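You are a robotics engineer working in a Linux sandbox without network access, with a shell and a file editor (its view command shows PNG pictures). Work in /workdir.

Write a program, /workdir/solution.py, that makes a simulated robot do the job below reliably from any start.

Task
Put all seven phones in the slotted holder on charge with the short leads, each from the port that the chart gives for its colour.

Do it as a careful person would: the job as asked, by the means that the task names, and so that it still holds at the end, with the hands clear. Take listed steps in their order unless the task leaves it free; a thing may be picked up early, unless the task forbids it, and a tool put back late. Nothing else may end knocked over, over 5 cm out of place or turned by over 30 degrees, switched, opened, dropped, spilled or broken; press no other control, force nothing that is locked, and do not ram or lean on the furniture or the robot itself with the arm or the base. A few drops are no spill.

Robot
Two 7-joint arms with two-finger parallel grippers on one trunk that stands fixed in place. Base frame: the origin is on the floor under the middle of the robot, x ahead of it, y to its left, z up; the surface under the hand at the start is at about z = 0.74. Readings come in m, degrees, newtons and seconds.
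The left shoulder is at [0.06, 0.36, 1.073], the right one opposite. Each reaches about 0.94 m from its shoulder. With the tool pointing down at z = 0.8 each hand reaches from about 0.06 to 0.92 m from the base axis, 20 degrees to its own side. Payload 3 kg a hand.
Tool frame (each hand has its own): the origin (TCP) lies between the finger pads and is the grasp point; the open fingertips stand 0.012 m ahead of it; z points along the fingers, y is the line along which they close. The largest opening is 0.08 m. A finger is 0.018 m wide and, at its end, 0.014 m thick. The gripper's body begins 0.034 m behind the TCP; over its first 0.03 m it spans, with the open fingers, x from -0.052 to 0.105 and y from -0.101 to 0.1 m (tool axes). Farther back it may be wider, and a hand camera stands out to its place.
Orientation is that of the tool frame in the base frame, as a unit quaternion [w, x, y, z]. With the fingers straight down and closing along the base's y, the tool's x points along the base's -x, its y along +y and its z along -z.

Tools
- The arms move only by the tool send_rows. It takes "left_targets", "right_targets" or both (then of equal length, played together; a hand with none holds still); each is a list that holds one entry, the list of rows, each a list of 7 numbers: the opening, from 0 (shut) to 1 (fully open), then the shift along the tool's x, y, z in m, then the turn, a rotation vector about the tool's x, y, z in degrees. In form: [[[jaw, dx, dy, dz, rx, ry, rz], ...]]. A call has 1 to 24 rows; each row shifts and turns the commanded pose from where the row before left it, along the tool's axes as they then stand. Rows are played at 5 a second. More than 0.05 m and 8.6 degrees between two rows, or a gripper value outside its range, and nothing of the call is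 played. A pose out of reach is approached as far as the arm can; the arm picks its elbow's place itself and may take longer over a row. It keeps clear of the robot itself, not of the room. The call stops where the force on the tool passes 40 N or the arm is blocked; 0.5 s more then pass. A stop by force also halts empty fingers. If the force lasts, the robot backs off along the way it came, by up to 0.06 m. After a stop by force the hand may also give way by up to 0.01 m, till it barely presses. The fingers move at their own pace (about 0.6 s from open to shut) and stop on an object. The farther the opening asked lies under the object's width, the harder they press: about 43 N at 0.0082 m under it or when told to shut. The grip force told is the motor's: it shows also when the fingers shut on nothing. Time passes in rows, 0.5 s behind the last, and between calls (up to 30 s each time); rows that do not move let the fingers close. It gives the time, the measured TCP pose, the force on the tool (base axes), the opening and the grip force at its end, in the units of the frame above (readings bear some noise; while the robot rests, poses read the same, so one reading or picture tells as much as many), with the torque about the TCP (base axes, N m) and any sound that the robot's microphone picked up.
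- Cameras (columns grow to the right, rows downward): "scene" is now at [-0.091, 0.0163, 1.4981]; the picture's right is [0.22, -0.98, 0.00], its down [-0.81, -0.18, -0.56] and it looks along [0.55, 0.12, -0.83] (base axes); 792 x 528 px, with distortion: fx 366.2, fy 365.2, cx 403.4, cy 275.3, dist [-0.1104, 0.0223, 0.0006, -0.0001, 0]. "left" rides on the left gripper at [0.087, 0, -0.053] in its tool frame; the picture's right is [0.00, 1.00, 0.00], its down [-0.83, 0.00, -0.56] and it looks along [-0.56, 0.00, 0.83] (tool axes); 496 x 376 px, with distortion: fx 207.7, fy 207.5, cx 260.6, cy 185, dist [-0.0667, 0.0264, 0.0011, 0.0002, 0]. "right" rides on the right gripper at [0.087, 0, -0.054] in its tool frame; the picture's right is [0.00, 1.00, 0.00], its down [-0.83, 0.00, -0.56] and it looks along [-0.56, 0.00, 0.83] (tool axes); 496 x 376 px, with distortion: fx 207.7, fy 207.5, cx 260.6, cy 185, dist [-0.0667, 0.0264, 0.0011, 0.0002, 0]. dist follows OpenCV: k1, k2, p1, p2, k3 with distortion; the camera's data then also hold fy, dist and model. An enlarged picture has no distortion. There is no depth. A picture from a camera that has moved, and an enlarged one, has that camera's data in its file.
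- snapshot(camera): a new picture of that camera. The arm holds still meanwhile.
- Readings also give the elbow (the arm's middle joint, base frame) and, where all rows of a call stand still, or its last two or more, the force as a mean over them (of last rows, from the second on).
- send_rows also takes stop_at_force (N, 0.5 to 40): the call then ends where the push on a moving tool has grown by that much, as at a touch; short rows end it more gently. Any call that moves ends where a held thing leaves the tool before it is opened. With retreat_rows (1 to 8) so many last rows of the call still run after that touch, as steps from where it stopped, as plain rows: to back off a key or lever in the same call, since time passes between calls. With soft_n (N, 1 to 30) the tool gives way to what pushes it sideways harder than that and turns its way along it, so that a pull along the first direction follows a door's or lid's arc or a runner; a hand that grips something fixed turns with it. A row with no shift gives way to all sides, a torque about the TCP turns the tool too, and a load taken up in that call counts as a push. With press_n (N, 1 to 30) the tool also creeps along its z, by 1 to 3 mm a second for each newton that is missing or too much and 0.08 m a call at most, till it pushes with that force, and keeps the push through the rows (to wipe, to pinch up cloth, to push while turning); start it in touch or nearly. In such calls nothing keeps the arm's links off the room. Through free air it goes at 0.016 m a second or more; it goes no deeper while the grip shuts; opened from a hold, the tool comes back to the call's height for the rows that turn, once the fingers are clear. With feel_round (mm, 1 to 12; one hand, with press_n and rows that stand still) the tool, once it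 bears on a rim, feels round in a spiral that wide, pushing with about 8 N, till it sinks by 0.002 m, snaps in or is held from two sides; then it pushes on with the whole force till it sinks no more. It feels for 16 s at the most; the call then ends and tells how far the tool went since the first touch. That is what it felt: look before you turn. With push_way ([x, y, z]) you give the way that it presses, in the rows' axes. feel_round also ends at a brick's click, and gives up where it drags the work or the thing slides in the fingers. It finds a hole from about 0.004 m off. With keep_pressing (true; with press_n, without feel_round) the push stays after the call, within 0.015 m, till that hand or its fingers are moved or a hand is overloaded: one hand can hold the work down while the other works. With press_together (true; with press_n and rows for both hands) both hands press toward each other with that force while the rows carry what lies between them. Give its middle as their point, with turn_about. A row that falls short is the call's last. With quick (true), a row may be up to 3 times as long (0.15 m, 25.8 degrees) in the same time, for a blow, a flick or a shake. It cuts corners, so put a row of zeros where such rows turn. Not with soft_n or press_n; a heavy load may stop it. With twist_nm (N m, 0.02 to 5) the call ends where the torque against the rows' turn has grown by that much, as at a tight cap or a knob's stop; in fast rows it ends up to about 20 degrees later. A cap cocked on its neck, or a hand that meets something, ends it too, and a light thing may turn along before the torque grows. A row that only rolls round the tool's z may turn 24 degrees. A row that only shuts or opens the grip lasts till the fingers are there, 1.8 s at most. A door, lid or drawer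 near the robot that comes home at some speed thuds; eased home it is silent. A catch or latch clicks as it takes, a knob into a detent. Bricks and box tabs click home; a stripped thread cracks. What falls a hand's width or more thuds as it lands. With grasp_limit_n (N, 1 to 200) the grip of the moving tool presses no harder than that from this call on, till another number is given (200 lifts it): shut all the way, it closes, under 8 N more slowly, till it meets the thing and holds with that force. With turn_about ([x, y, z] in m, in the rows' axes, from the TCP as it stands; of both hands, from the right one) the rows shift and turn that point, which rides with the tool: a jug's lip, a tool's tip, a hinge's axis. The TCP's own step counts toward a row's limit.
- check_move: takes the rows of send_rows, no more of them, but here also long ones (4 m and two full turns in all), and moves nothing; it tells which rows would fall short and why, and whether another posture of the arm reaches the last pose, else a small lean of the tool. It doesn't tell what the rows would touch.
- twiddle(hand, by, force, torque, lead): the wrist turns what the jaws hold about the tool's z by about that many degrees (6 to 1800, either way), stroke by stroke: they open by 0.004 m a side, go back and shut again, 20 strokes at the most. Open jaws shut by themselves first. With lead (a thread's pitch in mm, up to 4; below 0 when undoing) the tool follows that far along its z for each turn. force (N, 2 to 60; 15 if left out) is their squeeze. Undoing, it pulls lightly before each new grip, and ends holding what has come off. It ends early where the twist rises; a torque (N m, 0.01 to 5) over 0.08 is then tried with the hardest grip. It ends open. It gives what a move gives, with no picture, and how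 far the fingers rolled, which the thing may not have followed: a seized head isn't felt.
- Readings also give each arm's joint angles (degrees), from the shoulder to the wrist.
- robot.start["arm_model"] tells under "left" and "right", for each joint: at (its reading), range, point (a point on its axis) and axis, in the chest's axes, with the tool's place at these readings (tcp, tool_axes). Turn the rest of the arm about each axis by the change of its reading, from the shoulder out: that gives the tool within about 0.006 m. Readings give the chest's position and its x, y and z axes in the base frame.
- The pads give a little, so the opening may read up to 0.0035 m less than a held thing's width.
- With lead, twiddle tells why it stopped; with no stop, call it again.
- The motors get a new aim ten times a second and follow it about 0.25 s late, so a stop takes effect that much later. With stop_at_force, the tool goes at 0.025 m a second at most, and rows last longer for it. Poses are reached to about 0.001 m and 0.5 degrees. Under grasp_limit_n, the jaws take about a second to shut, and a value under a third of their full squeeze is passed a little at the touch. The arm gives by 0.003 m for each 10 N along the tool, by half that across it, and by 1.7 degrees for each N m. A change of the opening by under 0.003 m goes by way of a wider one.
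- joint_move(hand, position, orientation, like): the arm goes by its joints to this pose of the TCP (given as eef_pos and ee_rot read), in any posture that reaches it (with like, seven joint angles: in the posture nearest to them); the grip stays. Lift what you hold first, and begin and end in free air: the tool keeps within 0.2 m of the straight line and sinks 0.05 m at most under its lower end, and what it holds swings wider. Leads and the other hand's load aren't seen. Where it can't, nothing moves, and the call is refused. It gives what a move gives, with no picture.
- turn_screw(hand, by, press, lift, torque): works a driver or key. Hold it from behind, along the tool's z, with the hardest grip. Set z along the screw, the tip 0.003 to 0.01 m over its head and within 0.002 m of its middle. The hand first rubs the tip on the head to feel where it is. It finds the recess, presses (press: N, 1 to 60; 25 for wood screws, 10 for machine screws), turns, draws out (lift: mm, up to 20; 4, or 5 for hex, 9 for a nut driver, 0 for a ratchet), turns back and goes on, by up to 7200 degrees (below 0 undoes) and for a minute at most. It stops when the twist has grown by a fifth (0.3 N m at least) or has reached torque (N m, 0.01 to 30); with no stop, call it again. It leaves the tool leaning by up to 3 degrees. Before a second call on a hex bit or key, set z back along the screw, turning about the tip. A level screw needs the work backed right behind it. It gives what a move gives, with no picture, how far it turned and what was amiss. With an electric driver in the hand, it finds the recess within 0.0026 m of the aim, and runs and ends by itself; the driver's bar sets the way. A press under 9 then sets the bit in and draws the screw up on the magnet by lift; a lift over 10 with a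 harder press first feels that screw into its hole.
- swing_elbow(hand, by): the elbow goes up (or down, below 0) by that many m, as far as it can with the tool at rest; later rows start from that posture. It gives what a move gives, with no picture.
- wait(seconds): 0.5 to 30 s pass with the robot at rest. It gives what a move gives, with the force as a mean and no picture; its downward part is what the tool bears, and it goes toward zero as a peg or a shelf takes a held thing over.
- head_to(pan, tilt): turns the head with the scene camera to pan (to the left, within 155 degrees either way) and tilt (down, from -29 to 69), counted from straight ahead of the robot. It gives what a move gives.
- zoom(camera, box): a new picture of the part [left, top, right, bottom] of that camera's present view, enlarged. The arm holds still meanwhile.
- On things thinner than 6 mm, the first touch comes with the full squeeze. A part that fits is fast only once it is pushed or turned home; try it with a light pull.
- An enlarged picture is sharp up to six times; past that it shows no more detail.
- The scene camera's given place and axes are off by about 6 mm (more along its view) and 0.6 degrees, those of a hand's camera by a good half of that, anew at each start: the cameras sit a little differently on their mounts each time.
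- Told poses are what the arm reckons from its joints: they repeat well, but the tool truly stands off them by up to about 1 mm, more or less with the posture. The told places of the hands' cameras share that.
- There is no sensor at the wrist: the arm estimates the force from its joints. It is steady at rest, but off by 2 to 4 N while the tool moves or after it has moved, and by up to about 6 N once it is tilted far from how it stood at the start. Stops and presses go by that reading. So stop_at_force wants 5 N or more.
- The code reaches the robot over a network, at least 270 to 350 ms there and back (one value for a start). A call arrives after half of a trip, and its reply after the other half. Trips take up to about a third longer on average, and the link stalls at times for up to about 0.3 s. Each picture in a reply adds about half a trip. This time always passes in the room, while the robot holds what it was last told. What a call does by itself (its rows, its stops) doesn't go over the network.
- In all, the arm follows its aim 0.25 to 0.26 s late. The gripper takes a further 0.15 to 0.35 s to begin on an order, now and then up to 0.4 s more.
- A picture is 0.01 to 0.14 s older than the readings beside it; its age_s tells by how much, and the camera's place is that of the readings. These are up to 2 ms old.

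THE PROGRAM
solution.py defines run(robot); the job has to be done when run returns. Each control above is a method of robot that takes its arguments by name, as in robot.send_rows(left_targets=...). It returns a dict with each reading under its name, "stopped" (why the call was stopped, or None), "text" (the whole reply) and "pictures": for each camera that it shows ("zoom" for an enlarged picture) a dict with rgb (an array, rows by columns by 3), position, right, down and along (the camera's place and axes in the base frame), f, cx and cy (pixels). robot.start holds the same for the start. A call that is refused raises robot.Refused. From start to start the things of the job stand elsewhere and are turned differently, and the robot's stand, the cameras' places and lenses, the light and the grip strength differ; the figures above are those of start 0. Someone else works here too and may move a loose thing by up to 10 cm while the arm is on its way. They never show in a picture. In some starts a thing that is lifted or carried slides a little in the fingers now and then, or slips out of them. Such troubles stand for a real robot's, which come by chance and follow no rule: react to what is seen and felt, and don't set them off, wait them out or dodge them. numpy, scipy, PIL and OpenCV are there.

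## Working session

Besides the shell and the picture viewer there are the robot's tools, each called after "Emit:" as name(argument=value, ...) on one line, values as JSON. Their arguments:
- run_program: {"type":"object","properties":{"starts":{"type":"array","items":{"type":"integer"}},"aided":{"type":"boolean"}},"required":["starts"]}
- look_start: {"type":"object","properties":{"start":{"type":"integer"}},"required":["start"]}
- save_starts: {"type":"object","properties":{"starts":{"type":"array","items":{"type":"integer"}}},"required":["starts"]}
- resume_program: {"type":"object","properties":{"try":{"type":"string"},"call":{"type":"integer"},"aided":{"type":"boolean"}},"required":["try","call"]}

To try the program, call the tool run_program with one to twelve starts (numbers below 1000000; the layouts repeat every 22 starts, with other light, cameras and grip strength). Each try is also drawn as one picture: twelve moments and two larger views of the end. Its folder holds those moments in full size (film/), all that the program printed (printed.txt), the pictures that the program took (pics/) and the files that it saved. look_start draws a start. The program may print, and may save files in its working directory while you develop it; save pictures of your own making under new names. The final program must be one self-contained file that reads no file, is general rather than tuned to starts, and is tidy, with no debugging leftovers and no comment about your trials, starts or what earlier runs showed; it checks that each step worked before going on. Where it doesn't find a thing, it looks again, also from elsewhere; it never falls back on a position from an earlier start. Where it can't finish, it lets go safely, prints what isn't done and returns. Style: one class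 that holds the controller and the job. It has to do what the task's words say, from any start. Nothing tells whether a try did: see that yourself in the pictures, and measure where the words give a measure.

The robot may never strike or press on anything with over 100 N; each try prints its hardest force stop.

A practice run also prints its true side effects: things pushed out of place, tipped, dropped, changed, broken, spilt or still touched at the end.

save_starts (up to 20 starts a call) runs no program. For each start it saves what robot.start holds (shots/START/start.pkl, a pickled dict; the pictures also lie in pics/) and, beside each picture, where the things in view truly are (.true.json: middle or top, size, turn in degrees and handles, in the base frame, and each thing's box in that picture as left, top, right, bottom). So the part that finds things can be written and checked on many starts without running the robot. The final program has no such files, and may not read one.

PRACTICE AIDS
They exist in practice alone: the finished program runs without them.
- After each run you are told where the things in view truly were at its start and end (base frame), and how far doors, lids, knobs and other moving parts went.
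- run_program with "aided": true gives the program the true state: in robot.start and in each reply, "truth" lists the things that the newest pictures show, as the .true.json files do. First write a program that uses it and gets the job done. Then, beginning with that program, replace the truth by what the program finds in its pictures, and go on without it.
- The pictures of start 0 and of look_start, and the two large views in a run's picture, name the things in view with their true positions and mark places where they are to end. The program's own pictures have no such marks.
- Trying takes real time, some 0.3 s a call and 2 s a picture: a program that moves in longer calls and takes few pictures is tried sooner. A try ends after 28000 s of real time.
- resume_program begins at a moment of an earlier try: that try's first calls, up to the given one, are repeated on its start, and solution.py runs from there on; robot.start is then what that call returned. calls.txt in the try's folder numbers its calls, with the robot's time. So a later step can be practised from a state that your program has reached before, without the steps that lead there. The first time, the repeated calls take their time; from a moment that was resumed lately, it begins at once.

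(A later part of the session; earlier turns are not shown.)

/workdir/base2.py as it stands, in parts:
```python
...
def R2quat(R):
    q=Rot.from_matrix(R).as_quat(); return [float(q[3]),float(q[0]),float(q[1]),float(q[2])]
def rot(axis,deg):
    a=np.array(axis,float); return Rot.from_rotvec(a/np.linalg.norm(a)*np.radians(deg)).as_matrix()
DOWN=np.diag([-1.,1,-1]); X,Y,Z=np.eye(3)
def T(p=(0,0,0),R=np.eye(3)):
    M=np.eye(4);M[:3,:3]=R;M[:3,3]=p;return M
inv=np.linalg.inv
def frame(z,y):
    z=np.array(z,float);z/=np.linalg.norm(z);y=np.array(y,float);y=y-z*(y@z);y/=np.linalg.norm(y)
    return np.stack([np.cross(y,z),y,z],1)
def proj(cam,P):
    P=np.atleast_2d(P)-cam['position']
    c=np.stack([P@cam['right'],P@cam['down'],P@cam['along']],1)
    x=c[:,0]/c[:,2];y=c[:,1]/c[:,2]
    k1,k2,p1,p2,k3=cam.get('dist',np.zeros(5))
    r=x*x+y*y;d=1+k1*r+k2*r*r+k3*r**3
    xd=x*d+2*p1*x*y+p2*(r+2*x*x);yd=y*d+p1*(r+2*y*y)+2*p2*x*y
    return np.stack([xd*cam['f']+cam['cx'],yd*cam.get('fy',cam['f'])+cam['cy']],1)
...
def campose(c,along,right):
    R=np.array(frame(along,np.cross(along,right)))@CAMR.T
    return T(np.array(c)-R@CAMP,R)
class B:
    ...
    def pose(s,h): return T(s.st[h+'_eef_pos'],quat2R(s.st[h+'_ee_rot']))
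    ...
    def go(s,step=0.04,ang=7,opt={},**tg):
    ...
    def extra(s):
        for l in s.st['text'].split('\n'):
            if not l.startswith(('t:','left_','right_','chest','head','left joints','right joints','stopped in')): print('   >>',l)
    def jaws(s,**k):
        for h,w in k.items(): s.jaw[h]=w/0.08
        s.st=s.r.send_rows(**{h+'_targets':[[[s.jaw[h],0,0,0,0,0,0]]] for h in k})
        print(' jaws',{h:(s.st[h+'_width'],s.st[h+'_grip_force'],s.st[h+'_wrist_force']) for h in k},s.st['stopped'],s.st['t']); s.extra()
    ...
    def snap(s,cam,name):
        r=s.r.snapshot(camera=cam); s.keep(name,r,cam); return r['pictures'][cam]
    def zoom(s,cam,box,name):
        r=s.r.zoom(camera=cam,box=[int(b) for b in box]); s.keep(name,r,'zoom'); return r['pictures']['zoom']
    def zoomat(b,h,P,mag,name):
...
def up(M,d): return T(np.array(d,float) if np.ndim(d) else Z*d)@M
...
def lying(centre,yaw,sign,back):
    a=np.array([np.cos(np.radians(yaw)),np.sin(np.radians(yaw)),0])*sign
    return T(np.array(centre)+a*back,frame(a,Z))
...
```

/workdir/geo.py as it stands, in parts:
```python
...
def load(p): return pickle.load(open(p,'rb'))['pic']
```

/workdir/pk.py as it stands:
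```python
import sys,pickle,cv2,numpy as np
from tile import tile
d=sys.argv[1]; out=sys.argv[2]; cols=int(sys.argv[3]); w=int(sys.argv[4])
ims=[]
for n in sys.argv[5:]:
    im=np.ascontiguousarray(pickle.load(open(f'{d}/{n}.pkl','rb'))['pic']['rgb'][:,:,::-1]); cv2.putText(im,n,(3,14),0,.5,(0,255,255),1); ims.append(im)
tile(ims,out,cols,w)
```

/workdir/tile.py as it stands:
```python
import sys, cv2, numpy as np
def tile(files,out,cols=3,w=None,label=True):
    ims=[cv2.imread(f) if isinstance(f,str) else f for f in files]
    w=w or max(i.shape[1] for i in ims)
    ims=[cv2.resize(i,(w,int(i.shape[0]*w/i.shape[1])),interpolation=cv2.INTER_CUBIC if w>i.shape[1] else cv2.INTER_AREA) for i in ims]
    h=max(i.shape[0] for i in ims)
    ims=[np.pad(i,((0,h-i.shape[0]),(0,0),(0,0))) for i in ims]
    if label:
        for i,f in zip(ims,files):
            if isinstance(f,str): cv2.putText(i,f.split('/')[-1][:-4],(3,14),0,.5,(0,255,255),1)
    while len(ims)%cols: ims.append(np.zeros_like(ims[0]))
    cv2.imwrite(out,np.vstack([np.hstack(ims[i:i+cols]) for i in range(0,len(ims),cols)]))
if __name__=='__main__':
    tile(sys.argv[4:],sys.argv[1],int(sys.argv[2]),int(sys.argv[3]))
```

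View /workdir/viz/a.png

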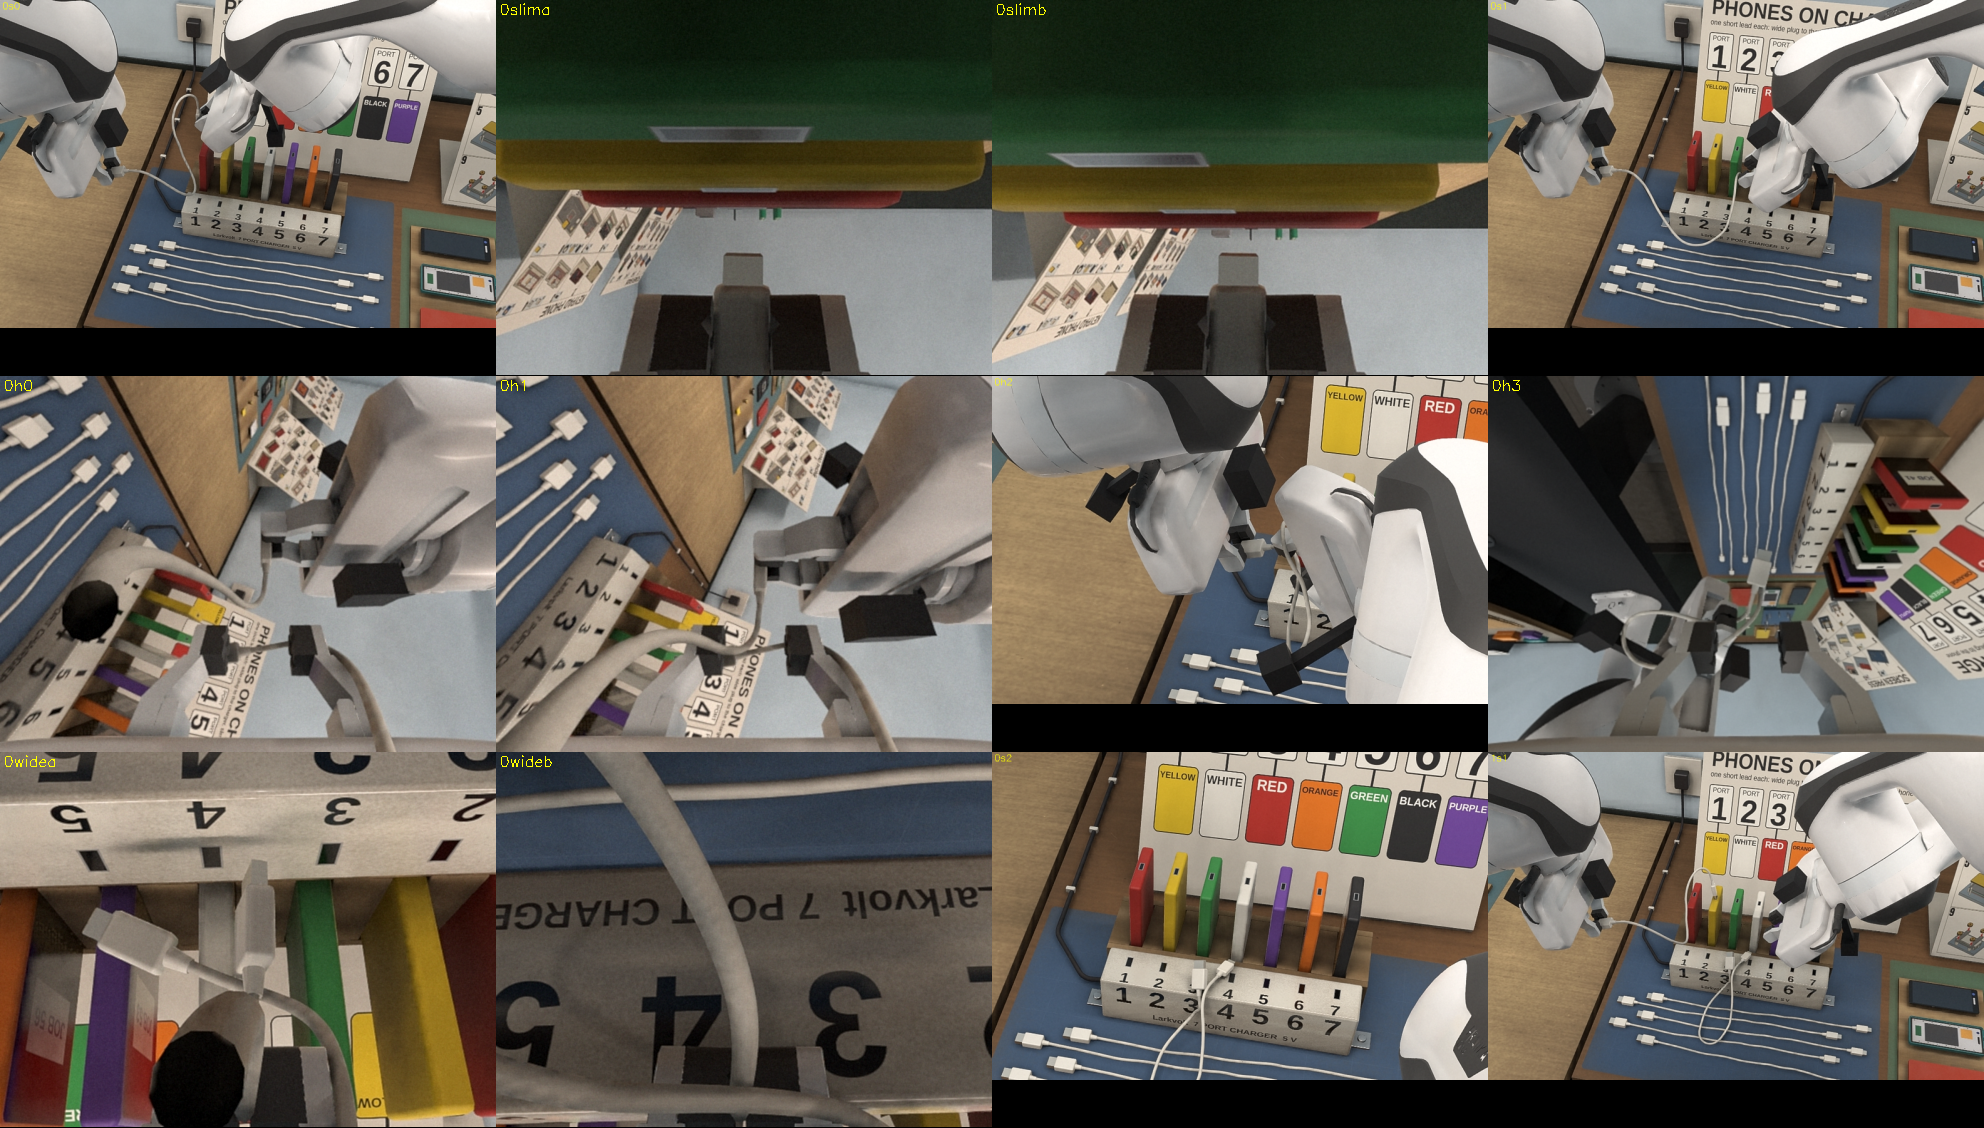

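```bash
cd /workdir; cat > kin.py <<'E'
import numpy as np, pickle
from scipy.spatial.transform import Rotation as Rot
from base2 import T,rot,frame,X,Y,Z,DOWN,inv,up,sidegrip,lying
st0=pickle.load(open('/workdir/shots/0/start.pkl','rb'))
def skew(a): return np.array([[0,-a[2],a[1]],[a[2],0,-a[0]],[-a[1],a[0],0]])
class Arm:
    def __init__(s,m,chest=np.array([0,0,1.073])):
        s.q0=np.radians(m['at']);s.lim=np.radians(m['range']);s.p=np.array(m['point'])+chest;s.a=np.array(m['axis']);s.a/=np.linalg.norm(s.a,axis=1)[:,None]
        s.M=T(np.array(m['tcp'])+chest,Rot.from_matrix(np.array(m['tool_axes']).T).as_matrix()); s.K=[skew(a) for a in s.a]
    def fk(s,q):
        R=np.eye(3);t=np.zeros(3);P=[];A=[]
        for i in range(7):
            P.append(R@s.p[i]+t);A.append(R@s.a[i]);d=q[i]-s.q0[i]
            Ri=np.eye(3)+np.sin(d)*s.K[i]+(1-np.cos(d))*s.K[i]@s.K[i]
            t=t+R@(s.p[i]-Ri@s.p[i]);R=R@Ri
        M=T(t,R)@s.M;P=np.array(P);A=np.array(A)
        return M,P,np.vstack([np.cross(A,M[:3,3]-P).T,A.T])
    def ik(s,M,q,n=80,null=None):
        q=np.array(q,float)
        for k in range(n):
            C,P,J=s.fk(q)
            e=np.r_[M[:3,3]-C[:3,3],Rot.from_matrix(M[:3,:3]@C[:3,:3].T).as_rotvec()]
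            Ji=J.T@np.linalg.inv(J@J.T+1e-4*np.eye(6))
            dq=Ji@e
            if null is not None and k<n-15: dq=dq+(np.eye(7)-Ji@J)@null(q)
            elif np.abs(e).max()<1e-4: break
            dq*=min(1,.3/np.abs(dq).max())
            q=np.clip(q+dq,s.lim[:,0],s.lim[:,1])
        return q,np.abs(e).max(),P
    def margin(s,q): return np.degrees(np.minimum(q-s.lim[:,0],s.lim[:,1]-q)).min()
arms={h:Arm(st0['arm_model'][h]) for h in('left','right')}
def family(h,M,n=40,seed=0):
    A=arms[h];rng=np.random.default_rng(seed);out=[]
    for i in range(n):
        q=np.radians([rng.uniform(-60,100),rng.uniform(0,60),rng.uniform(-80,80),rng.uniform(60,150),rng.uniform(-150,150),rng.uniform(0,100),rng.uniform(-150,90)])
        q,e,P=A.ik(M,q,50)
        if e<1e-3:
            sh=P[0];u=P[4]-sh;u/=np.linalg.norm(u);v=P[3]-sh;v-=u*(v@u);zz=Z-u*u[2];zz/=np.linalg.norm(zz)
            sw=np.degrees(np.arctan2(np.cross(zz,v)@u,zz@v))*(1 if h=='right' else -1)
            out.append((round(sw),round(A.margin(q)),np.round(np.degrees(q)).astype(int),np.round(P[3],2)))
    return sorted(out,key=lambda o:o[0])
def show(h,M,n=30):
    last={}
    for o in family(h,M,n):
        k=(o[0]//15,o[2][4]>0,o[2][1]>0)
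        if k not in last and abs(o[0])<100 and o[2][1]>-45: last[k]=1;print('   ',*o)
E
cat > t3.py <<'E'
from kin import *
for c in ([0.555,0.0,0.82],[0.555,-0.2,0.82],[0.72,0.19,0.82]):
  for phi in (30,50):
    print(c,phi); show('right',T(c,rot(Y,-phi)@DOWN))
E
python3 t3.py; python3 - <<'E'
import json,numpy as np
for s in range(20):
    tr=json.load(open(f'/workdir/shots/{s}/pics/000_scene.true.json'))['things']
    w=np.array([t['centre'] for t in tr if t['name']=='wide plug']);l=np.array([t['centre'] for t in tr if t['name']=='slim plug']);c=np.array([t['centre'] for t in tr if t['name']=='short lead'])
    print(s,w.min(0),w.max(0),l.min(0),l.max(0),c[:,0].min(),c[:,0].max())
E
```

```text
[0.555, 0.0, 0.82] 30
    -38 6 [  76   55  -48   92 -144  -27 -160] [ 0.19 -0.09  1.21]
    -35 42 [ 92  50 -47 121  62   9   2] [ 0.11 -0.08  1.23]
    -30 37 [ 87  46 -42 123  49   4  11] [ 0.13 -0.09  1.25]
    -23 33 [ 76  38 -37 127  -6   0  55] [ 0.17 -0.13  1.28]
    -21 20 [-108  -37  144  126  -25    1   70] [ 0.18 -0.15  1.29]
    -9 20 [ 50  32 -17 121 -64  10  99] [ 0.23 -0.2   1.3 ]
    4 12 [ 26  31   9 119 -80  20 107] [ 0.26 -0.25  1.3 ]
    17 11 [  6  35  30 119 -89  30 108] [ 0.29 -0.29  1.29]
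    33 12 [-11  44  50 119 -98  43 107] [ 0.33 -0.35  1.26]
[0.555, 0.0, 0.82] 50
    -61 0 [101  68 -69 126 -47 -18 119] [ 0.08 -0.05  1.17]
    -51 17 [ 99  61 -58 131  -5 -16  76] [ 0.08 -0.06  1.19]
    -47 17 [ 97  59 -53 131  13 -16  58] [ 0.09 -0.06  1.19]
    -45 3 [ 95  63 -51 102 161  -9 -88] [ 0.1  -0.05  1.17]
    56 0 [ -23   63   66  126 -133   71  119] [ 0.36 -0.41  1.19]
[0.555, -0.2, 0.82] 30
    -43 2 [ 74  48 -65 137 -64 -31  99] [ 0.2  -0.13  1.26]
    -29 11 [-115  -36  127  142  -45  -22   73] [ 0.21 -0.18  1.3 ]
    -22 13 [ 60  32 -44 145 -27 -20  54] [ 0.22 -0.2   1.31]
    -18 32 [ 65  34 -34 127 126  -1 -87] [ 0.2  -0.17  1.3 ]
    -15 14 [ 52  28 -30 147  -1 -19  29] [ 0.22 -0.22  1.32]
    -13 0 [  51   31  -26  119  164   -6 -133] [ 0.23 -0.21  1.3 ]
    4 10 [ 23  27   8 141  50 -23 -23] [ 0.25 -0.26  1.32]
    7 0 [  -6   24   18  132 -113   12  119] [ 0.26 -0.36  1.33]
    17 7 [ -27   28   39  134 -112   21  112] [ 0.27 -0.41  1.32]
[0.555, -0.2, 0.82] 50
    -52 0 [ 97  60 -62 132 164  19 -98] [ 0.1  -0.06  1.2 ]
    -24 0 [  72   33  -47  132 -164   19 -158] [ 0.19 -0.17  1.31]
    -7 12 [  39   22  -19  135 -152   26 -186] [ 0.22 -0.26  1.34]
    4 9 [   7   21   12  137 -147   31 -200] [ 0.25 -0.32  1.34]
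    49 0 [ -56   54   66  143 -147   56  119] [ 0.28 -0.54  1.23]
[0.72, 0.19, 0.82] 30
    -65 11 [ 67  88 -64  44  52  47  35] [ 0.25 -0.1   1.05]
    -60 13 [ 66  86 -59  45  46  46  36] [ 0.25 -0.1   1.05]
    -44 19 [ 62  80 -45  46  28  42  41] [ 0.26 -0.1   1.07]
    -29 23 [ 57  76 -30  48   8  40  48] [ 0.27 -0.11  1.08]
    -23 25 [ 54  74 -24  48   0  40  51] [ 0.28 -0.12  1.09]
    -13 26 [ 49  73 -14  47 -13  40  56] [ 0.29 -0.13  1.09]
    4 26 [ 40  73   5  46 -35  43  63] [ 0.31 -0.14  1.09]
    21 24 [ 33  75  22  44 -54  48  67] [ 0.32 -0.16  1.08]
    31 22 [ 29  77  31  43 -64  51  69] [ 0.32 -0.16  1.08]
    51 17 [ 23  82  51  43 -84  57  70] [ 0.33 -0.17  1.06]
[0.72, 0.19, 0.82] 50
    -79 3 [ 78  96 -73  58  53  28  43] [ 0.2  -0.07  1.01]
    -72 7 [ 77  92 -67  59  44  25  46] [ 0.21 -0.07  1.03]
    -60 13 [ 74  86 -57  61  25  22  54] [ 0.22 -0.07  1.05]
    -46 21 [ 68  78 -46  62  -1  20  68] [ 0.23 -0.08  1.08]
    -44 21 [ 68  78 -44  62  -4  20  69] [ 0.24 -0.08  1.08]
    -29 27 [ 59  72 -30  60 -32  23  83] [ 0.26 -0.1   1.1 ]
    -14 28 [ 50  69 -15  58 -53  28  91] [ 0.28 -0.12  1.11]
    6 23 [ 39  69   7  56 -75  36  96] [ 0.31 -0.15  1.11]
    23 22 [ 30  71  24  56 -91  43  97] [ 0.32 -0.17  1.1 ]
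    30 22 [ 27  73  31  56 -98  47  97] [ 0.33 -0.18  1.1 ]
    47 21 [  20   78   48   57 -112   54   95] [ 0.34 -0.19  1.08]
0 [0.347 0.21  0.744] [0.458 0.276 0.744] [ 0.363 -0.16   0.743] [ 0.458 -0.093  0.743] 0.355 0.483
1 [0.342 0.242 0.744] [0.458 0.333 0.752] [ 0.336 -0.117  0.743] [ 0.458 -0.035  0.743] 0.346 0.501
2 [0.349 0.057 0.744] [0.459 0.122 0.744] [ 0.357 -0.312  0.743] [ 0.464 -0.248  0.743] 0.353 0.48
3 [0.386 0.103 0.744] [0.506 0.173 0.744] [ 0.394 -0.266  0.743] [ 0.515 -0.196  0.743] 0.39 0.563
4 [0.344 0.2   0.744] [0.457 0.285 0.744] [ 0.346 -0.169  0.743] [ 0.474 -0.084  0.743] 0.345 0.483
5 [0.436 0.07  0.744] [0.556 0.184 0.744] [ 0.44  -0.3    0.743] [ 0.568 -0.186  0.743] 0.438 0.57
6 [0.455 0.108 0.744] [0.548 0.184 0.744] [ 0.443 -0.262  0.743] [ 0.55  -0.186  0.743] 0.449 0.574
7 [0.354 0.208 0.744] [0.454 0.274 0.744] [ 0.334 -0.162  0.743] [ 0.458 -0.096  0.743] 0.344 0.483
8 [0.359 0.207 0.744] [0.455 0.272 0.744] [ 0.358 -0.163  0.743] [ 0.465 -0.098  0.743] 0.358 0.471
9 [0.438 0.128 0.744] [0.558 0.179 0.744] [ 0.44  -0.242  0.743] [ 0.558 -0.19   0.743] 0.439 0.583
10 [0.486 0.119 0.744] [0.608 0.182 0.744] [ 0.495 -0.25   0.743] [ 0.608 -0.187  0.743] 0.491 0.633
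11 [0.341 0.1   0.744] [0.459 0.172 0.744] [ 0.345 -0.269  0.743] [ 0.447 -0.198  0.743] 0.343 0.476
12 [0.507 0.165 0.744] [0.609 0.222 0.744] [ 0.507 -0.204  0.743] [ 0.591 -0.148  0.743] 0.507 0.672
13 [0.486 0.217 0.744] [0.598 0.285 0.744] [ 0.486 -0.153  0.743] [ 0.615 -0.084  0.743] 0.486 0.633
14 [0.335 0.211 0.744] [0.455 0.272 0.744] [ 0.353 -0.159  0.743] [ 0.469 -0.098  0.743] 0.344 0.483
15 [0.339 0.26  0.744] [0.453 0.322 0.744] [ 0.344 -0.11   0.743] [ 0.464 -0.048  0.743] 0.341 0.483
16 [0.341 0.197 0.744] [0.458 0.272 0.744] [ 0.353 -0.173  0.743] [ 0.458 -0.098  0.743] 0.347 0.483
17 [0.332 0.204 0.744] [0.445 0.283 0.744] [ 0.351 -0.165  0.743] [ 0.439 -0.086  0.743] 0.348 0.468
18 [0.45  0.196 0.744] [0.549 0.284 0.744] [ 0.468 -0.173  0.743] [ 0.545 -0.085  0.743] 0.459 0.609
19 [0.461 0.206 0.744] [0.555 0.272 0.744] [ 0.468 -0.163  0.743] [ 0.549 -0.098  0.743] 0.464 0.625
```

```bash
cd /workdir; cat > t3.py <<'E'
from kin import *
def follow(h,Ms,q):
    A=arms[h];q=np.radians(q);worst=99
    C=A.fk(q)[0]
    for M in Ms:
        rv=Rot.from_matrix(C[:3,:3].T@M[:3,:3]).as_rotvec()
        for s in np.linspace(0,1,25)[1:]:
            q,e,P=A.ik(T(C[:3,3]*(1-s)+M[:3,3]*s,C[:3,:3]@Rot.from_rotvec(rv*s).as_matrix()),q,30); worst=min(worst,A.margin(q))
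        C=M; print('    ',np.round(np.degrees(q)).astype(int),'err %.4f'%e,'margin %.0f'%worst,np.round(P[3],2))
for y in (0.1,-0.05,-0.2):
  for phi in (10,20):
    print(y,phi)
    R=rot(Y,-phi)@DOWN
    follow('right',[T([0.42,y-0.05,1.0],rot(X,30)@R),T([0.42,y,0.9],rot(X,30)@R),T([0.5,y,0.88],R),T([0.555,y,0.825],R)],[4.6, -29.0, -2.7, 143.2, -1.4, 65.8, 2.9])
E
python3 t3.py
```

```text
0.1 10
     [ 35  -2  17 142  45  15  12] err 0.0000 margin 24 [ 0.1  -0.3   1.39]
     [ 34  18  24 132  60   1  -2] err 0.0001 margin 24 [ 0.18 -0.24  1.35]
     [ 69  29 -23 113   6  33  45] err 0.0000 margin 24 [ 0.17 -0.17  1.31]
     [ 62  40 -19 103  10  31  40] err 0.0000 margin 24 [ 0.21 -0.14  1.26]
0.1 20
     [ 34  -2  20 146  38   0  22] err 0.0000 margin 21 [ 0.1  -0.3   1.39]
     [ 32  21  28 137  43 -16  15] err 0.0000 margin 17 [ 0.19 -0.23  1.34]
     [ 95  37 -47 117  22  25  38] err 0.0000 margin 17 [ 0.1  -0.12  1.29]
     [ 82  47 -38 108  27  23  32] err 0.0000 margin 17 [ 0.15 -0.1   1.24]
-0.05 10
     [ 36 -19   0 157  50  23  -5] err 0.0000 margin 16 [ 0.04 -0.37  1.4 ]
     [ 45   3   0 147  87  13 -35] err 0.0001 margin 16 [ 0.13 -0.29  1.38]
     [ 63  15 -26 136   1  23  37] err 0.0000 margin 16 [ 0.16 -0.24  1.36]
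     [ 54  28 -20 126  10  20  28] err 0.0000 margin 16 [ 0.21 -0.2   1.31]
-0.05 20
     [ 48 -19  -5 160  57   6  -7] err 0.0000 margin 12 [ 0.05 -0.38  1.4 ]
     [ 63   6 -15 142 124   6 -68] err 0.0000 margin 12 [ 0.13 -0.27  1.38]
     [ 98  26 -55 139  30  13  20] err 0.0000 margin 12 [ 0.1  -0.17  1.34]
     [ 76  35 -37 128  37  10  11] err 0.0001 margin 12 [ 0.16 -0.14  1.29]
-0.2 10
     [ 24 -31 -14 165  36  34 -15] err 0.0000 margin 9 [-0.02 -0.42  1.38]
     [ 46  -9 -22 161  74  20 -43] err 0.0000 margin 8 [ 0.1  -0.36  1.4 ]
     [ 43   5 -22 150  -6  16  26] err 0.0000 margin 8 [ 0.16 -0.31  1.38]
     [ 34  20 -14 139   7  12  15] err 0.0000 margin 8 [ 0.22 -0.27  1.34]
-0.2 20
     [ 31 -35 -18 171  39  19 -15] err 0.0000 margin 3 [-0.03 -0.44  1.38]
     [104 -39 -78 166  61 -21 -41] err 0.0000 margin 3 [ 0.18 -0.52  1.33]
     [ 164   -7 -151  150  -58    9   68] err 0.0001 margin 0 [ 0.17 -0.35  1.38]
     [ 164  -24 -153  135  -78   13   82] err 0.0001 margin 0 [ 0.26 -0.38  1.33]
```

```bash
cd /workdir; cat >> base2.py <<'E'
def topgrip(psi,a_rear,t_low):
    s,c=np.sin(np.radians(psi)),np.cos(np.radians(psi))
    z=np.array([0,-c,-s]); x=np.array([0,-s,c]); R=np.stack([x,np.cross(z,x),z],1)
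    corner=np.array([0,t_low+0.018*s,a_rear])
    return T(corner-z*0.012+x*0.009,R)
def flatgrip(phi,sgn,a_front,w_mid=0):
    s,c=np.sin(np.radians(phi)),np.cos(np.radians(phi))
    w=np.array([sgn,0,0.]); a=np.array([0,0,1.]); z=a*c+w*s; x=a*s-w*c
    return T(a*(a_front-0.009*abs(s))+w*w_mid-z*0.012,np.stack([x,np.cross(z,x),z],1))
E
cat base2.py > solution.py; cat >> solution.py <<'E'
W=[([0.347,0.21,0.744],91),([0.393,0.276,0.744],86),([0.407,0.214,0.744],87),([0.433,0.272,0.744],88),([0.458,0.228,0.744],88)]
def port(k): return np.array([0.5676,0.0656-0.0385*(k-4),0.8016])
def sock(k): return np.array([0.6344,0.0655-0.0385*(k-4),0.8808])
def seat(b,h,M,name):
    b.go(**{h:up(M,0.014)}); b.zoom(h,[180,130,340,280],name+'a')
    b.go(step=0.003,opt=dict(stop_at_force=8),**{h:up(M,-0.003)})
    print('depth short by',(b.pose(h)-M)[:3,3]*1000)
    if (b.pose(h)-M)[2,3]>0.013: raise Exception('early')
    way=[float(v) for v in M[:3,:3].T@-Z]
    b.st=b.r.send_rows(**{h+'_targets':[[[0,0,0,0,0,0,0]]*5]},press_n=15,feel_round=4,push_way=way)
    print(b.st['stopped']); b.extra(); print('after feel',(b.pose(h)-M)[:3,3]*1000,b.st[h+'_wrist_force'],b.st['t'])
    b.cmd[h]=b.pose(h); b.zoom(h,[180,130,340,280],name+'b')
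def plug(b,P,kind,goal,name):
    A,Bh,sg=('left','right',1) if kind=='wide' else ('right','left',-1)
    home={'left':T([0.45,0.36,1.05],DOWN),'right':T([0.45,-0.28,1.05],DOWN)}
    GA=topgrip(10,-0.009 if kind=='wide' else -0.008,-0.0032 if kind=='wide' else -0.0025)
    b.jaw[A]=(0.026 if kind=='wide' else 0.022)/0.08
    b.go(**{A:up(P@GA,0.1)})
    b.go(**{A:up(P@GA,0.01)}); b.go(**{A:P@GA})
    b.jaws(**{A:0})
    GA=inv(P)@b.pose(A); GA[0,3]=0
    b.go(**{A:up(P@GA,[0,-0.02*sg,0.1])})
    Rk=frame(-Z,Y*sg)
    H=T([port(4)[0]-0.16,port(4)[1]+0.02*sg,0.87],rot(X,45*sg)@Rk)
    GB=flatgrip(10,np.sign(Rk[0,0]),-0.0105)
    b.jaw[Bh]=0.03/0.08
    b.go(**{A:H@GA,Bh:up(H@GB@T([0.03,0,-0.04]),[0,0,0.08])})
    b.go(**{Bh:H@GB@T([0.025,0,-0.01])})
    b.snap(Bh,name+'h0')
    b.go(step=0.01,opt=dict(stop_at_force=8),**{Bh:H@GB})
    b.zoom(Bh,[160,130,360,330],name+'h1')
    b.jaws(**{Bh:0})
    if b.st[Bh+'_width']<0.004: raise Exception('missed')
    GB=inv(b.pose(A)@inv(GA))@b.pose(Bh); GB[1,3]=0
    b.jaws(**{A:0.03})
    b.go(**{A:b.cmd[A]@T([0,0,-0.04])})
    b.snap(A,name+'h3')
    Pk=T(goal,Rk)
    b.go(**{A:up(b.cmd[A],[0,0.1*sg,0.05])})
    b.go(**{A:home[A],Bh:up(Pk@GB,[-0.06,0,0.05])})
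    b.go(**{Bh:up(Pk@GB,[0,0,0.03])})
    seat(b,Bh,Pk@GB,name)
    b.jaws(**{Bh:0.018})
    b.go(**{Bh:up(b.cmd[Bh],[-0.01,0,0.03])})
    b.go(**{Bh:up(b.cmd[Bh],[-0.08,0,0.12])})
    b.go(**{Bh:home[Bh]})
    b.zoomat('scene',[0.52,0.05,0.83],2.5,name+'s')
def run(robot):
    b=B(robot)
    for i,(k,j) in enumerate([(7,5),(6,7),(5,3),(4,6),(3,1)]):
        if i==0: b.snap('scene','s')
        tr=b.truth; tr=tr['things'] if isinstance(tr,dict) else tr
        t=tr[3*i+1]; print(t)
        plug(b,lying(t['centre'],t['yaw']%180,1,0.010),'wide',port(k),f'{i}w')
        tr=b.truth; tr=tr['things'] if isinstance(tr,dict) else tr
        t=tr[3*i+2]; print(t)
        plug(b,lying(t['centre'],t['yaw']%180,-1,0.0105),'slim',sock(j),f'{i}s')
E
```

```text
(no output)
```

Emit:
run_program(starts=[0], aided=true)

```text
start 0: the program crashed; ended at 66 s after 39 calls; force stops 0; side effects: none; picture: runs/007_start0/film.png
truly, at the start (base frame, m): short lead middle [0.355, 0.024, 0.742]; wide plug middle [0.347, 0.21, 0.744], turned 91.0 degrees; slim plug middle [0.363, -0.16, 0.743], turned 94.0 degrees; short lead middle [0.384, 0.09, 0.742]; wide plug middle [0.393, 0.276, 0.744], turned 86.0 degrees; slim plug middle [0.376, -0.093, 0.743], turned 88.0 degrees; short lead middle [0.402, 0.028, 0.742]; wide plug middle [0.407, 0.214, 0.744], turned 87.0 degrees; slim plug middle [0.396, -0.156, 0.743], turned 89.0 degrees; short lead middle [0.433, 0.086, 0.742]; wide plug middle [0.433, 0.272, 0.744], turned 88.0 degrees; slim plug middle [0.433, -0.098, 0.743], turned 93.0 degrees; short lead middle [0.458, 0.042, 0.742]; wide plug middle [0.458, 0.228, 0.744], turned 88.0 degrees; slim plug middle [0.458, -0.142, 0.743], turned 93.0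 degrees; short lead middle [0.483, 0.086, 0.742]
truly, at the end (base frame, m): short lead middle [0.491, -0.126, 0.798]; slim plug middle [0.337, -0.15, 0.747], turned -91.0 degrees; short lead middle [0.384, 0.09, 0.742]; wide plug middle [0.393, 0.276, 0.744], turned 88.0 degrees; slim plug middle [0.376, -0.093, 0.743], turned -29.0 degrees; short lead middle [0.391, 0.021, 0.744]; wide plug middle [0.408, 0.206, 0.744], turned 88.0 degrees; slim plug middle [0.389, -0.161, 0.744], turned -77.0 degrees; short lead middle [0.433, 0.086, 0.742]; wide plug middle [0.433, 0.272, 0.744], turned 88.0 degrees; slim plug middle [0.433, -0.098, 0.743], turned 93.0 degrees; short lead middle [0.458, 0.042, 0.742]; wide plug middle [0.458, 0.228, 0.744], turned 88.0 degrees; slim plug middle [0.458, -0.142, 0.743], turned -64.0 degrees; short lead middle [0.483, 0.086, 0.742]; wide plug middle [0.483, 0.272, 0.744], turned 88.0 degrees
24]
   >> heard: snap
after feel [-1.1751  0.4    -0.2554] [-0.7, -1.7, 1.3] 39.0
 jaws {'right': (0.0181, 0.1, [0.3, -0.6, 0.5])} None 41.5
 go right [ 0.5545 -0.0495  0.8558] err [ 0.2 -0.5 -0.4] 0.13 F [1.3, 0.2, -1.1] t 42.7 q [56.9, 24.3, -23.0, 128.2, 6.6, 18.4, 30.8]
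 go right [ 0.4745 -0.0495  0.9758] err [-0.2 -1.  -0.3] 0.27 F [0.9, 0.4, 0.1] t 44.3 q [69.3, -1.9, -31.6, 139.3, -16.0, 32.4, 50.5]
 go right [ 0.45 -0.28  1.05] err [-0.4 -0.2 -0.6] 0.28 F [0.3, 0.8, -1.9] t 46.5 q [55.1, -33.0, -41.0, 146.7, -23.8, 61.5, 30.9]
{'name': 'slim plug', 'centre': [0.364, -0.16, 0.747], 'size': [0.007, 0.012, 0.034], 'yaw': -54.0, 'tilt': 90, 'foot_top_z': [0.74, 0.754]}
 go right [ 0.3719 -0.1709  0.8579] err [ 0.7 -0.1 -0.4] 0.2 F [0.3, -0.6, 0.1] t 51.7 q [107.8, -30.0, -92.2, 159.0, -43.4, 30.7, -70.2]
 go right [ 0.3719 -0.1709  0.7679] err [-0.1 -0.4 -0.8] 0.14 F [-0.7, 0.2, 0.2] t 53.1 q [143.3, -32.0, -132.4, 153.7, -59.8, 16.5, -59.3]
 go right [ 0.3719 -0.1709  0.7579] err [-0.  -0.   2.4] 0.42 F [-1.3, 1.2, 9.0] t 54.2 q [144.5, -33.6, -134.3, 152.7, -64.1, 16.2, -56.2]
 jaws {'right': (0.0, 33.6, [0.3, 0.9, -1.4])} None 55.6
 go right [ 0.372 -0.151  0.857] err [ 0.  -1.2 -0.6] 0.16 F [-0.2, 0.8, -2.7] t 57.2 q [113.3, -29.1, -94.4, 157.7, -42.2, 29.8, -68.1]
 go right [0.4076 0.0364 0.8749] err [ 0.4 -0.6 -0.4] 0.16 F [0.6, -0.4, 0.1] t 60.0 q [147.1, -56.5, -118.9, 147.2, -29.7, -15.3, -52.6]
 go left [0.369  0.0867 0.9911] err [-0.3  0.8 -0.4] 0.24 F [0.3, 0.8, 1.5] t 60.0 q [26.0, -24.2, 13.9, 162.4, 89.6, 30.1, -33.4]
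 go left [0.3792 0.0664 0.8908] err [-0.1  0.6 -0.6] 0.17 F [0.4, 0.6, 2.2] t 61.5 q [24.8, -1.2, 15.5, 154.2, 115.5, 28.0, -64.6]
 go left [0.4055 0.0625 0.8869] err [-0.4  1.3 -0.5] 0.28 F [-1.0, 1.7, 0.8] t 64.0 q [23.7, 2.5, 14.4, 150.3, 112.2, 28.0, -63.6]
 jaws {'left': (0.0, 33.2, [-0.5, 0.9, 1.0])} None 66.0
Traceback (most recent call last):
  File "solution.py", line 151, in run
    plug(b,lying(t['centre'],t['yaw']%180,-1,0.0105),'slim',sock(j),f'{i}s')
    ~~~~^^^^^^^^^^^^^^^^^^^^^^^^^^^^^^^^^^^^^^^^^^^^^^^^^^^^^^^^^^^^^^^^^^^^
  File "solution.py", line 127, in plug
    if b.st[Bh+'_width']<0.004: raise Exception('missed')
                                ^^^^^^^^^^^^^^^^^^^^^^^^^
Exception: missed
```

```bash
cd /workdir; grep -v "stops so far" runs/007_start0/printed.txt | head -28 | cut -c1-200; python3 pk.py runs/007_start0 viz/a.png 3 600 0wh0 0wh1 0wh3 0wa 0wb 0ws
```

```text
{'name': 'wide plug', 'centre': [0.347, 0.21, 0.744], 'size': [0.008, 0.016, 0.038], 'yaw': 91.0, 'tilt': 90, 'foot_top_z': [0.74, 0.748]}
 go left [0.3468 0.2219 0.8542] err [-0.4  0.7 -0.3] 0.27 F [-0.4, 0.0, 2.4] t 3.9 q [35.0, -9.8, -7.6, 172.0, 30.2, 15.0, -90.8]
 go left [0.3468 0.2219 0.7642] err [0.  0.3 0.1] 0.27 F [1.2, -0.5, 1.3] t 5.3 q [41.6, 16.3, -5.1, 157.7, 90.5, 9.3, -142.4]
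 go left [0.3468 0.2219 0.7542] err [-0.6  0.2  0.1] 0.2 F [0.3, 0.7, 0.5] t 6.5 q [41.3, 18.7, -4.8, 156.1, 95.0, 9.5, -146.8]
 jaws {'left': (0.0146, 43.2, [0.3, 0.5, 0.9])} None 7.9
 go left [0.3468 0.202  0.8543] err [ 0.4  0.3 -0.3] 0.0 F [2.7, 0.1, 1.4] t 9.4 q [40.3, -8.5, -9.7, 170.6, 29.5, 14.5, -86.9]
 go left [0.4076 0.0943 0.8759] err [ 0.1 -0.   0.1] 0.14 F [-0.5, -1.6, 2.7] t 12.4 q [47.7, 5.7, -22.9, 151.9, 97.8, 50.4, -151.7]
 go right [0.369  0.0445 0.9911] err [ 0.3 -0.2  0.1] 0.17 F [1.1, 0.2, -2.2] t 12.4 q [36.6, -6.3, 19.5, 144.7, 100.7, 16.1, -33.8]
 go right [0.3792 0.0648 0.8908] err [ 0.3 -0.3  0.1] 0.19 F [2.4, -0.1, -1.5] t 13.8 q [36.6, 12.4, 17.8, 135.3, 127.7, 16.4, -67.2]
 go right [0.4055 0.0687 0.8869] err [ 0.3 -0.9  0.2] 0.09 F [0.0, -0.1, -0.6] t 16.5 q [35.2, 15.2, 17.2, 132.2, 122.6, 16.5, -64.1]
 jaws {'right': (0.007, 43.4, [0.7, 1.3, 0.5])} None 18.4
 jaws {'left': (0.0296, 0.2, [-1.0, 0.1, 3.8])} None 19.6
 go left [0.4077 0.127  0.8989] err [ 0.  -0.8  0. ] 0.14 F [0.4, -2.2, 3.5] t 20.6 q [44.9, -0.7, -25.3, 155.0, 89.7, 50.0, -148.2]
 go left [0.4077 0.227  0.9489] err [-0.6  0.3  0. ] 0.3 F [-1.1, -1.2, 0.3] t 22.6 q [33.1, -15.2, -32.4, 159.9, 64.1, 54.0, -138.2]
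 go left [0.45 0.36 1.05] err [-0.1  0.6  0.6] 0.16 F [-1.3, -1.2, 2.3] t 26.5 q [-14.0, -27.1, 13.4, 148.6, 7.0, 58.1, -5.7]
 go right [ 0.5057 -0.0499  0.8761] err [ 0.1 -0.9  0. ] 0.24 F [0.4, 0.1, 0.4] t 26.5 q [62.4, 16.5, -26.0, 134.7, 2.1, 22.4, 35.9]
 go right [ 0.5657 -0.0499  0.8561] err [ 0.  -0.6 -0.5] 0.08 F [-0.2, -0.6, -1.8] t 27.7 q [54.4, 25.5, -21.6, 124.3, 8.0, 23.7, 28.4]
 go right [ 0.5657 -0.0499  0.8401] err [ 0.4 -0.3  0.1] 0.16 F [1.5, 0.5, -1.7] t 28.7 q [53.6, 27.5, -20.5, 124.0, 8.8, 22.0, 27.9]
STOPPED stopped in row 6 (right hand): the force on the tool changed by as much as was asked; the commanded pose now lies on the row's line, as far along as the tool got
 go right [ 0.5657 -0.0499  0.8231] err [0.3 0.4 5.3] 0.33 F [1.7, -0.2, 0.4] t 31.5 q [52.8, 29.0, -19.5, 123.8, 9.6, 20.5, 27.6]
depth short by [0.3249 0.4    2.3446]
stopped in row 5 (right hand): it sank and bears again, or is held from two sides; the commanded pose is now the measured one
   >> the right tool went since the first touch: [-0.0014, -0.0002, -0.0024]
   >> heard: snap
after feel [-1.1751  0.4    -0.2554] [-0.7, -1.7, 1.3] 39.0
 jaws {'right': (0.0181, 0.1, [0.3, -0.6, 0.5])} None 41.5
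 go right [ 0.5545 -0.0495  0.8558] err [ 0.2 -0.5 -0.4] 0.13 F [1.3, 0.2, -1.1] t 42.7 q [56.9, 24.3, -23.0, 128.2, 6.6, 18.4, 30.8]
 go right [ 0.4745 -0.0495  0.9758] err [-0.2 -1.  -0.3] 0.27 F [0.9, 0.4, 0.1] t 44.3 q [69.3, -1.9, -31.6, 139.3, -16.0, 32.4, 50.5]
```

View /workdir/viz/a.png

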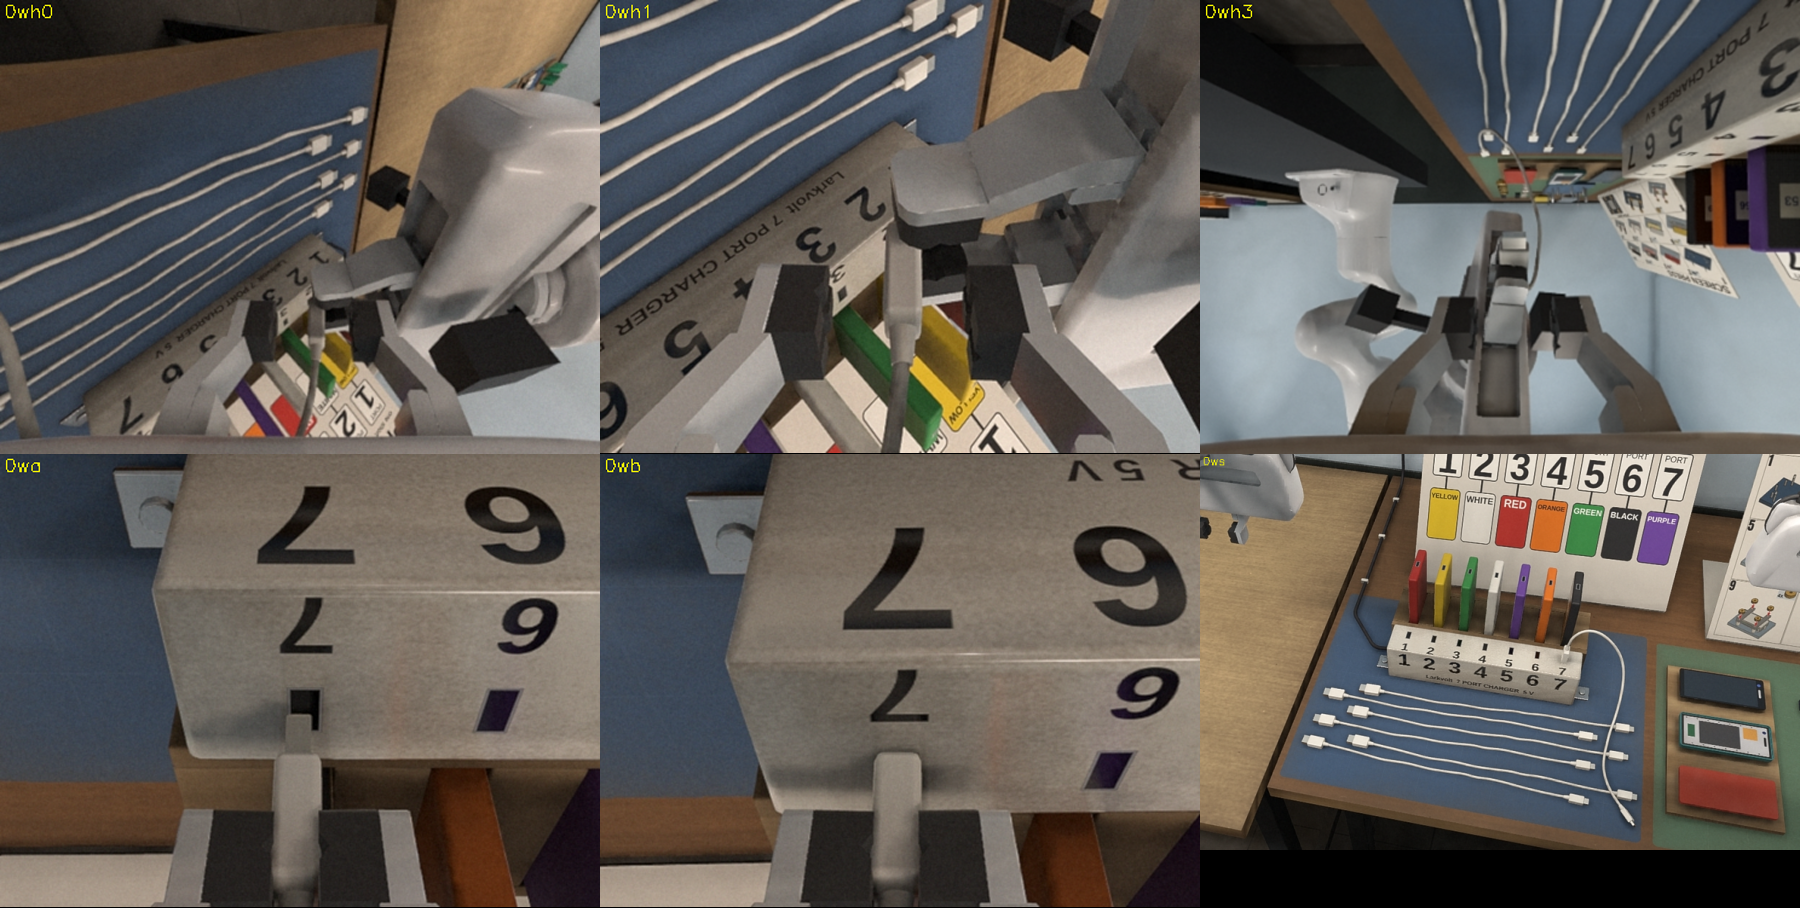

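```bash
cd /workdir; cat >> base2.py <<'E'
def true_plug(b,i,kind):
    tr=b.truth; tr=tr['things'] if isinstance(tr,dict) else tr
    leads=[n for n,t in enumerate(tr) if t['name']=='short lead']; n=leads[i]
    t=[u for u in tr[n+1:n+3] if u['name']==kind+' plug'][0]; c=np.array(t['centre'])
    return t,c,tr[n]
def find_plug(b,h,c,kind,name):
    sg=1 if h=='left' else -1
    M=campose([c[0],c[1],0.93],-Z,Y)
    b.st=b.r.joint_move(hand=h,position=[float(v) for v in M[:3,3]],orientation=R2quat(M[:3,:3]),like=[15,15,5,130,0,60,15]); b.cmd[h]=M
    cam=b.zoomat(h,c,3,name)
    g=np.arange(-.03,.03,.00025); Xs,Ys=np.meshgrid(g,g,indexing='ij')
    uv=proj(cam,np.stack([c[0]+Xs,c[1]+Ys,0*Xs+c[2]],-1).reshape(-1,3)).reshape(len(g),len(g),2).astype(np.float32)
    im=cv2.remap(cam['rgb'],uv[...,0],uv[...,1],1); m=(im[...,0]>105)&(im[...,1]>100)
    best=None
    for d in np.arange(0,360,2):
        u=Xs*np.cos(np.radians(d))+Ys*np.sin(np.radians(d)); v=-Xs*np.sin(np.radians(d))+Ys*np.cos(np.radians(d))
        s=m[(abs(u)<.012)&(abs(v)<.004)].mean()+m[(u<-.012)&(u>-.027)&(abs(v)<.002)].mean()-m[(u>.021)&(u<.028)&(abs(v)<.002)].mean()*.5
        if best is None or s>best[0]: best=(s,d)
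    print('dir',best); return best[1]
E
cat base2.py > solution.py; cat >> solution.py <<'E'
def port(k): return np.array([0.5676,0.0656-0.0385*(k-4),0.8016])
def sock(k): return np.array([0.6344,0.0655-0.0385*(k-4),0.8808])
def seat(b,h,M,name):
    b.go(**{h:up(M,0.014)}); b.zoom(h,[180,130,340,280],name+'a')
    b.go(step=0.003,opt=dict(stop_at_force=8),**{h:up(M,-0.003)})
    print('depth short by',(b.pose(h)-M)[:3,3]*1000)
    if (b.pose(h)-M)[2,3]>0.013: raise Exception('early')
    way=[float(v) for v in M[:3,:3].T@-Z]
    b.st=b.r.send_rows(**{h+'_targets':[[[0,0,0,0,0,0,0]]*5]},press_n=15,feel_round=4,push_way=way)
    print(b.st['stopped']); b.extra(); print('after feel',(b.pose(h)-M)[:3,3]*1000,b.st[h+'_wrist_force'],b.st['t'])
    b.cmd[h]=b.pose(h); b.zoom(h,[180,130,340,280],name+'b')
def plug(b,i,kind,goal,name):
    A,Bh,sg=('left','right',1) if kind=='wide' else ('right','left',-1)
    t,c,ld=true_plug(b,i,kind); print(t,ld)
    d=find_plug(b,A,c,kind,name+'f'); c[2]=0.744 if kind=='wide' else 0.7433
    P=lying(c,d,1,0.0102)
    home={'left':T([0.45,0.36,1.05],DOWN),'right':T([0.45,-0.28,1.05],DOWN)}
    GA=topgrip(10,-0.009 if kind=='wide' else -0.008,-0.0032 if kind=='wide' else -0.0025)
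    b.jaw[A]=(0.026 if kind=='wide' else 0.022)/0.08
    b.go(**{A:up(P@GA,0.08)})
    b.go(**{A:up(P@GA,0.015)}); b.zoom(A,[200,170,330,320],name+'g0'); b.go(**{A:P@GA})
    b.jaws(**{A:0}); b.zoom(A,[200,200,330,320],name+'g1')
    GA=inv(P)@b.pose(A); GA[0,3]=0
    b.go(**{A:up(P@GA,[0,-0.02*sg,0.1])}); b.zoom(A,[200,200,330,320],name+'g2')
    flat=b.st[A+'_width']<0.009; print('width',b.st[A+'_width'])
    Rk=frame(-Z,Y*sg)
    H=T([port(4)[0]-0.15,port(4)[1]+0.02*sg,0.87],rot(X,45*sg)@Rk)
    GB=flatgrip(10,np.sign(Rk[0,0]),-0.0105)
    Q=T(R=rot(Z,90*sg)) if flat else T()
    if flat: H=up(T(H[:3,3],rot(X,30*sg)@Rk),0.03)
    b.jaw[Bh]=0.03/0.08
    b.go(**{A:H@GA,Bh:up(H@Q@GB@T([0.03,0,-0.04]),[0,0,0.08])})
    b.go(**{Bh:H@Q@GB@T([0.025,0,-0.01])})
    b.go(step=0.01,opt=dict(stop_at_force=8),**{Bh:H@Q@GB})
    b.zoom(Bh,[160,130,360,330],name+'h1')
    b.jaws(**{Bh:0})
    if b.st[Bh+'_width']<0.004: raise Exception('missed')
    GB=inv(b.pose(A)@inv(GA)@Q)@b.pose(Bh); GB[1,3]=0
    b.jaws(**{A:0.03})
    b.go(**{A:b.cmd[A]@T([0,0,-0.04])})
    Pk=T(goal,Rk)
    b.go(**{A:up(b.cmd[A],[0,0.1*sg,0.05])})
    b.go(**{A:home[A],Bh:up(Pk@GB,[-0.06,0,0.05])})
    b.go(**{Bh:up(Pk@GB,[0,0,0.03])})
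    seat(b,Bh,Pk@GB,name)
    b.jaws(**{Bh:0.018})
    b.go(**{Bh:up(b.cmd[Bh],[-0.01,0,0.03])})
    b.go(**{Bh:up(b.cmd[Bh],[-0.08,0,0.12])})
    b.go(**{Bh:home[Bh]})
    b.zoomat('scene',[0.52,0.05,0.83],2.5,name+'s')
def run(robot):
    b=B(robot)
    for i,(k,j) in enumerate([(7,5),(6,7),(5,3),(4,6),(3,1)]):
        if i==0: b.snap('scene','s')
        plug(b,i,'wide',port(k),f'{i}w')
        plug(b,i,'slim',sock(j),f'{i}s')
E
```

```text
(no output)
```

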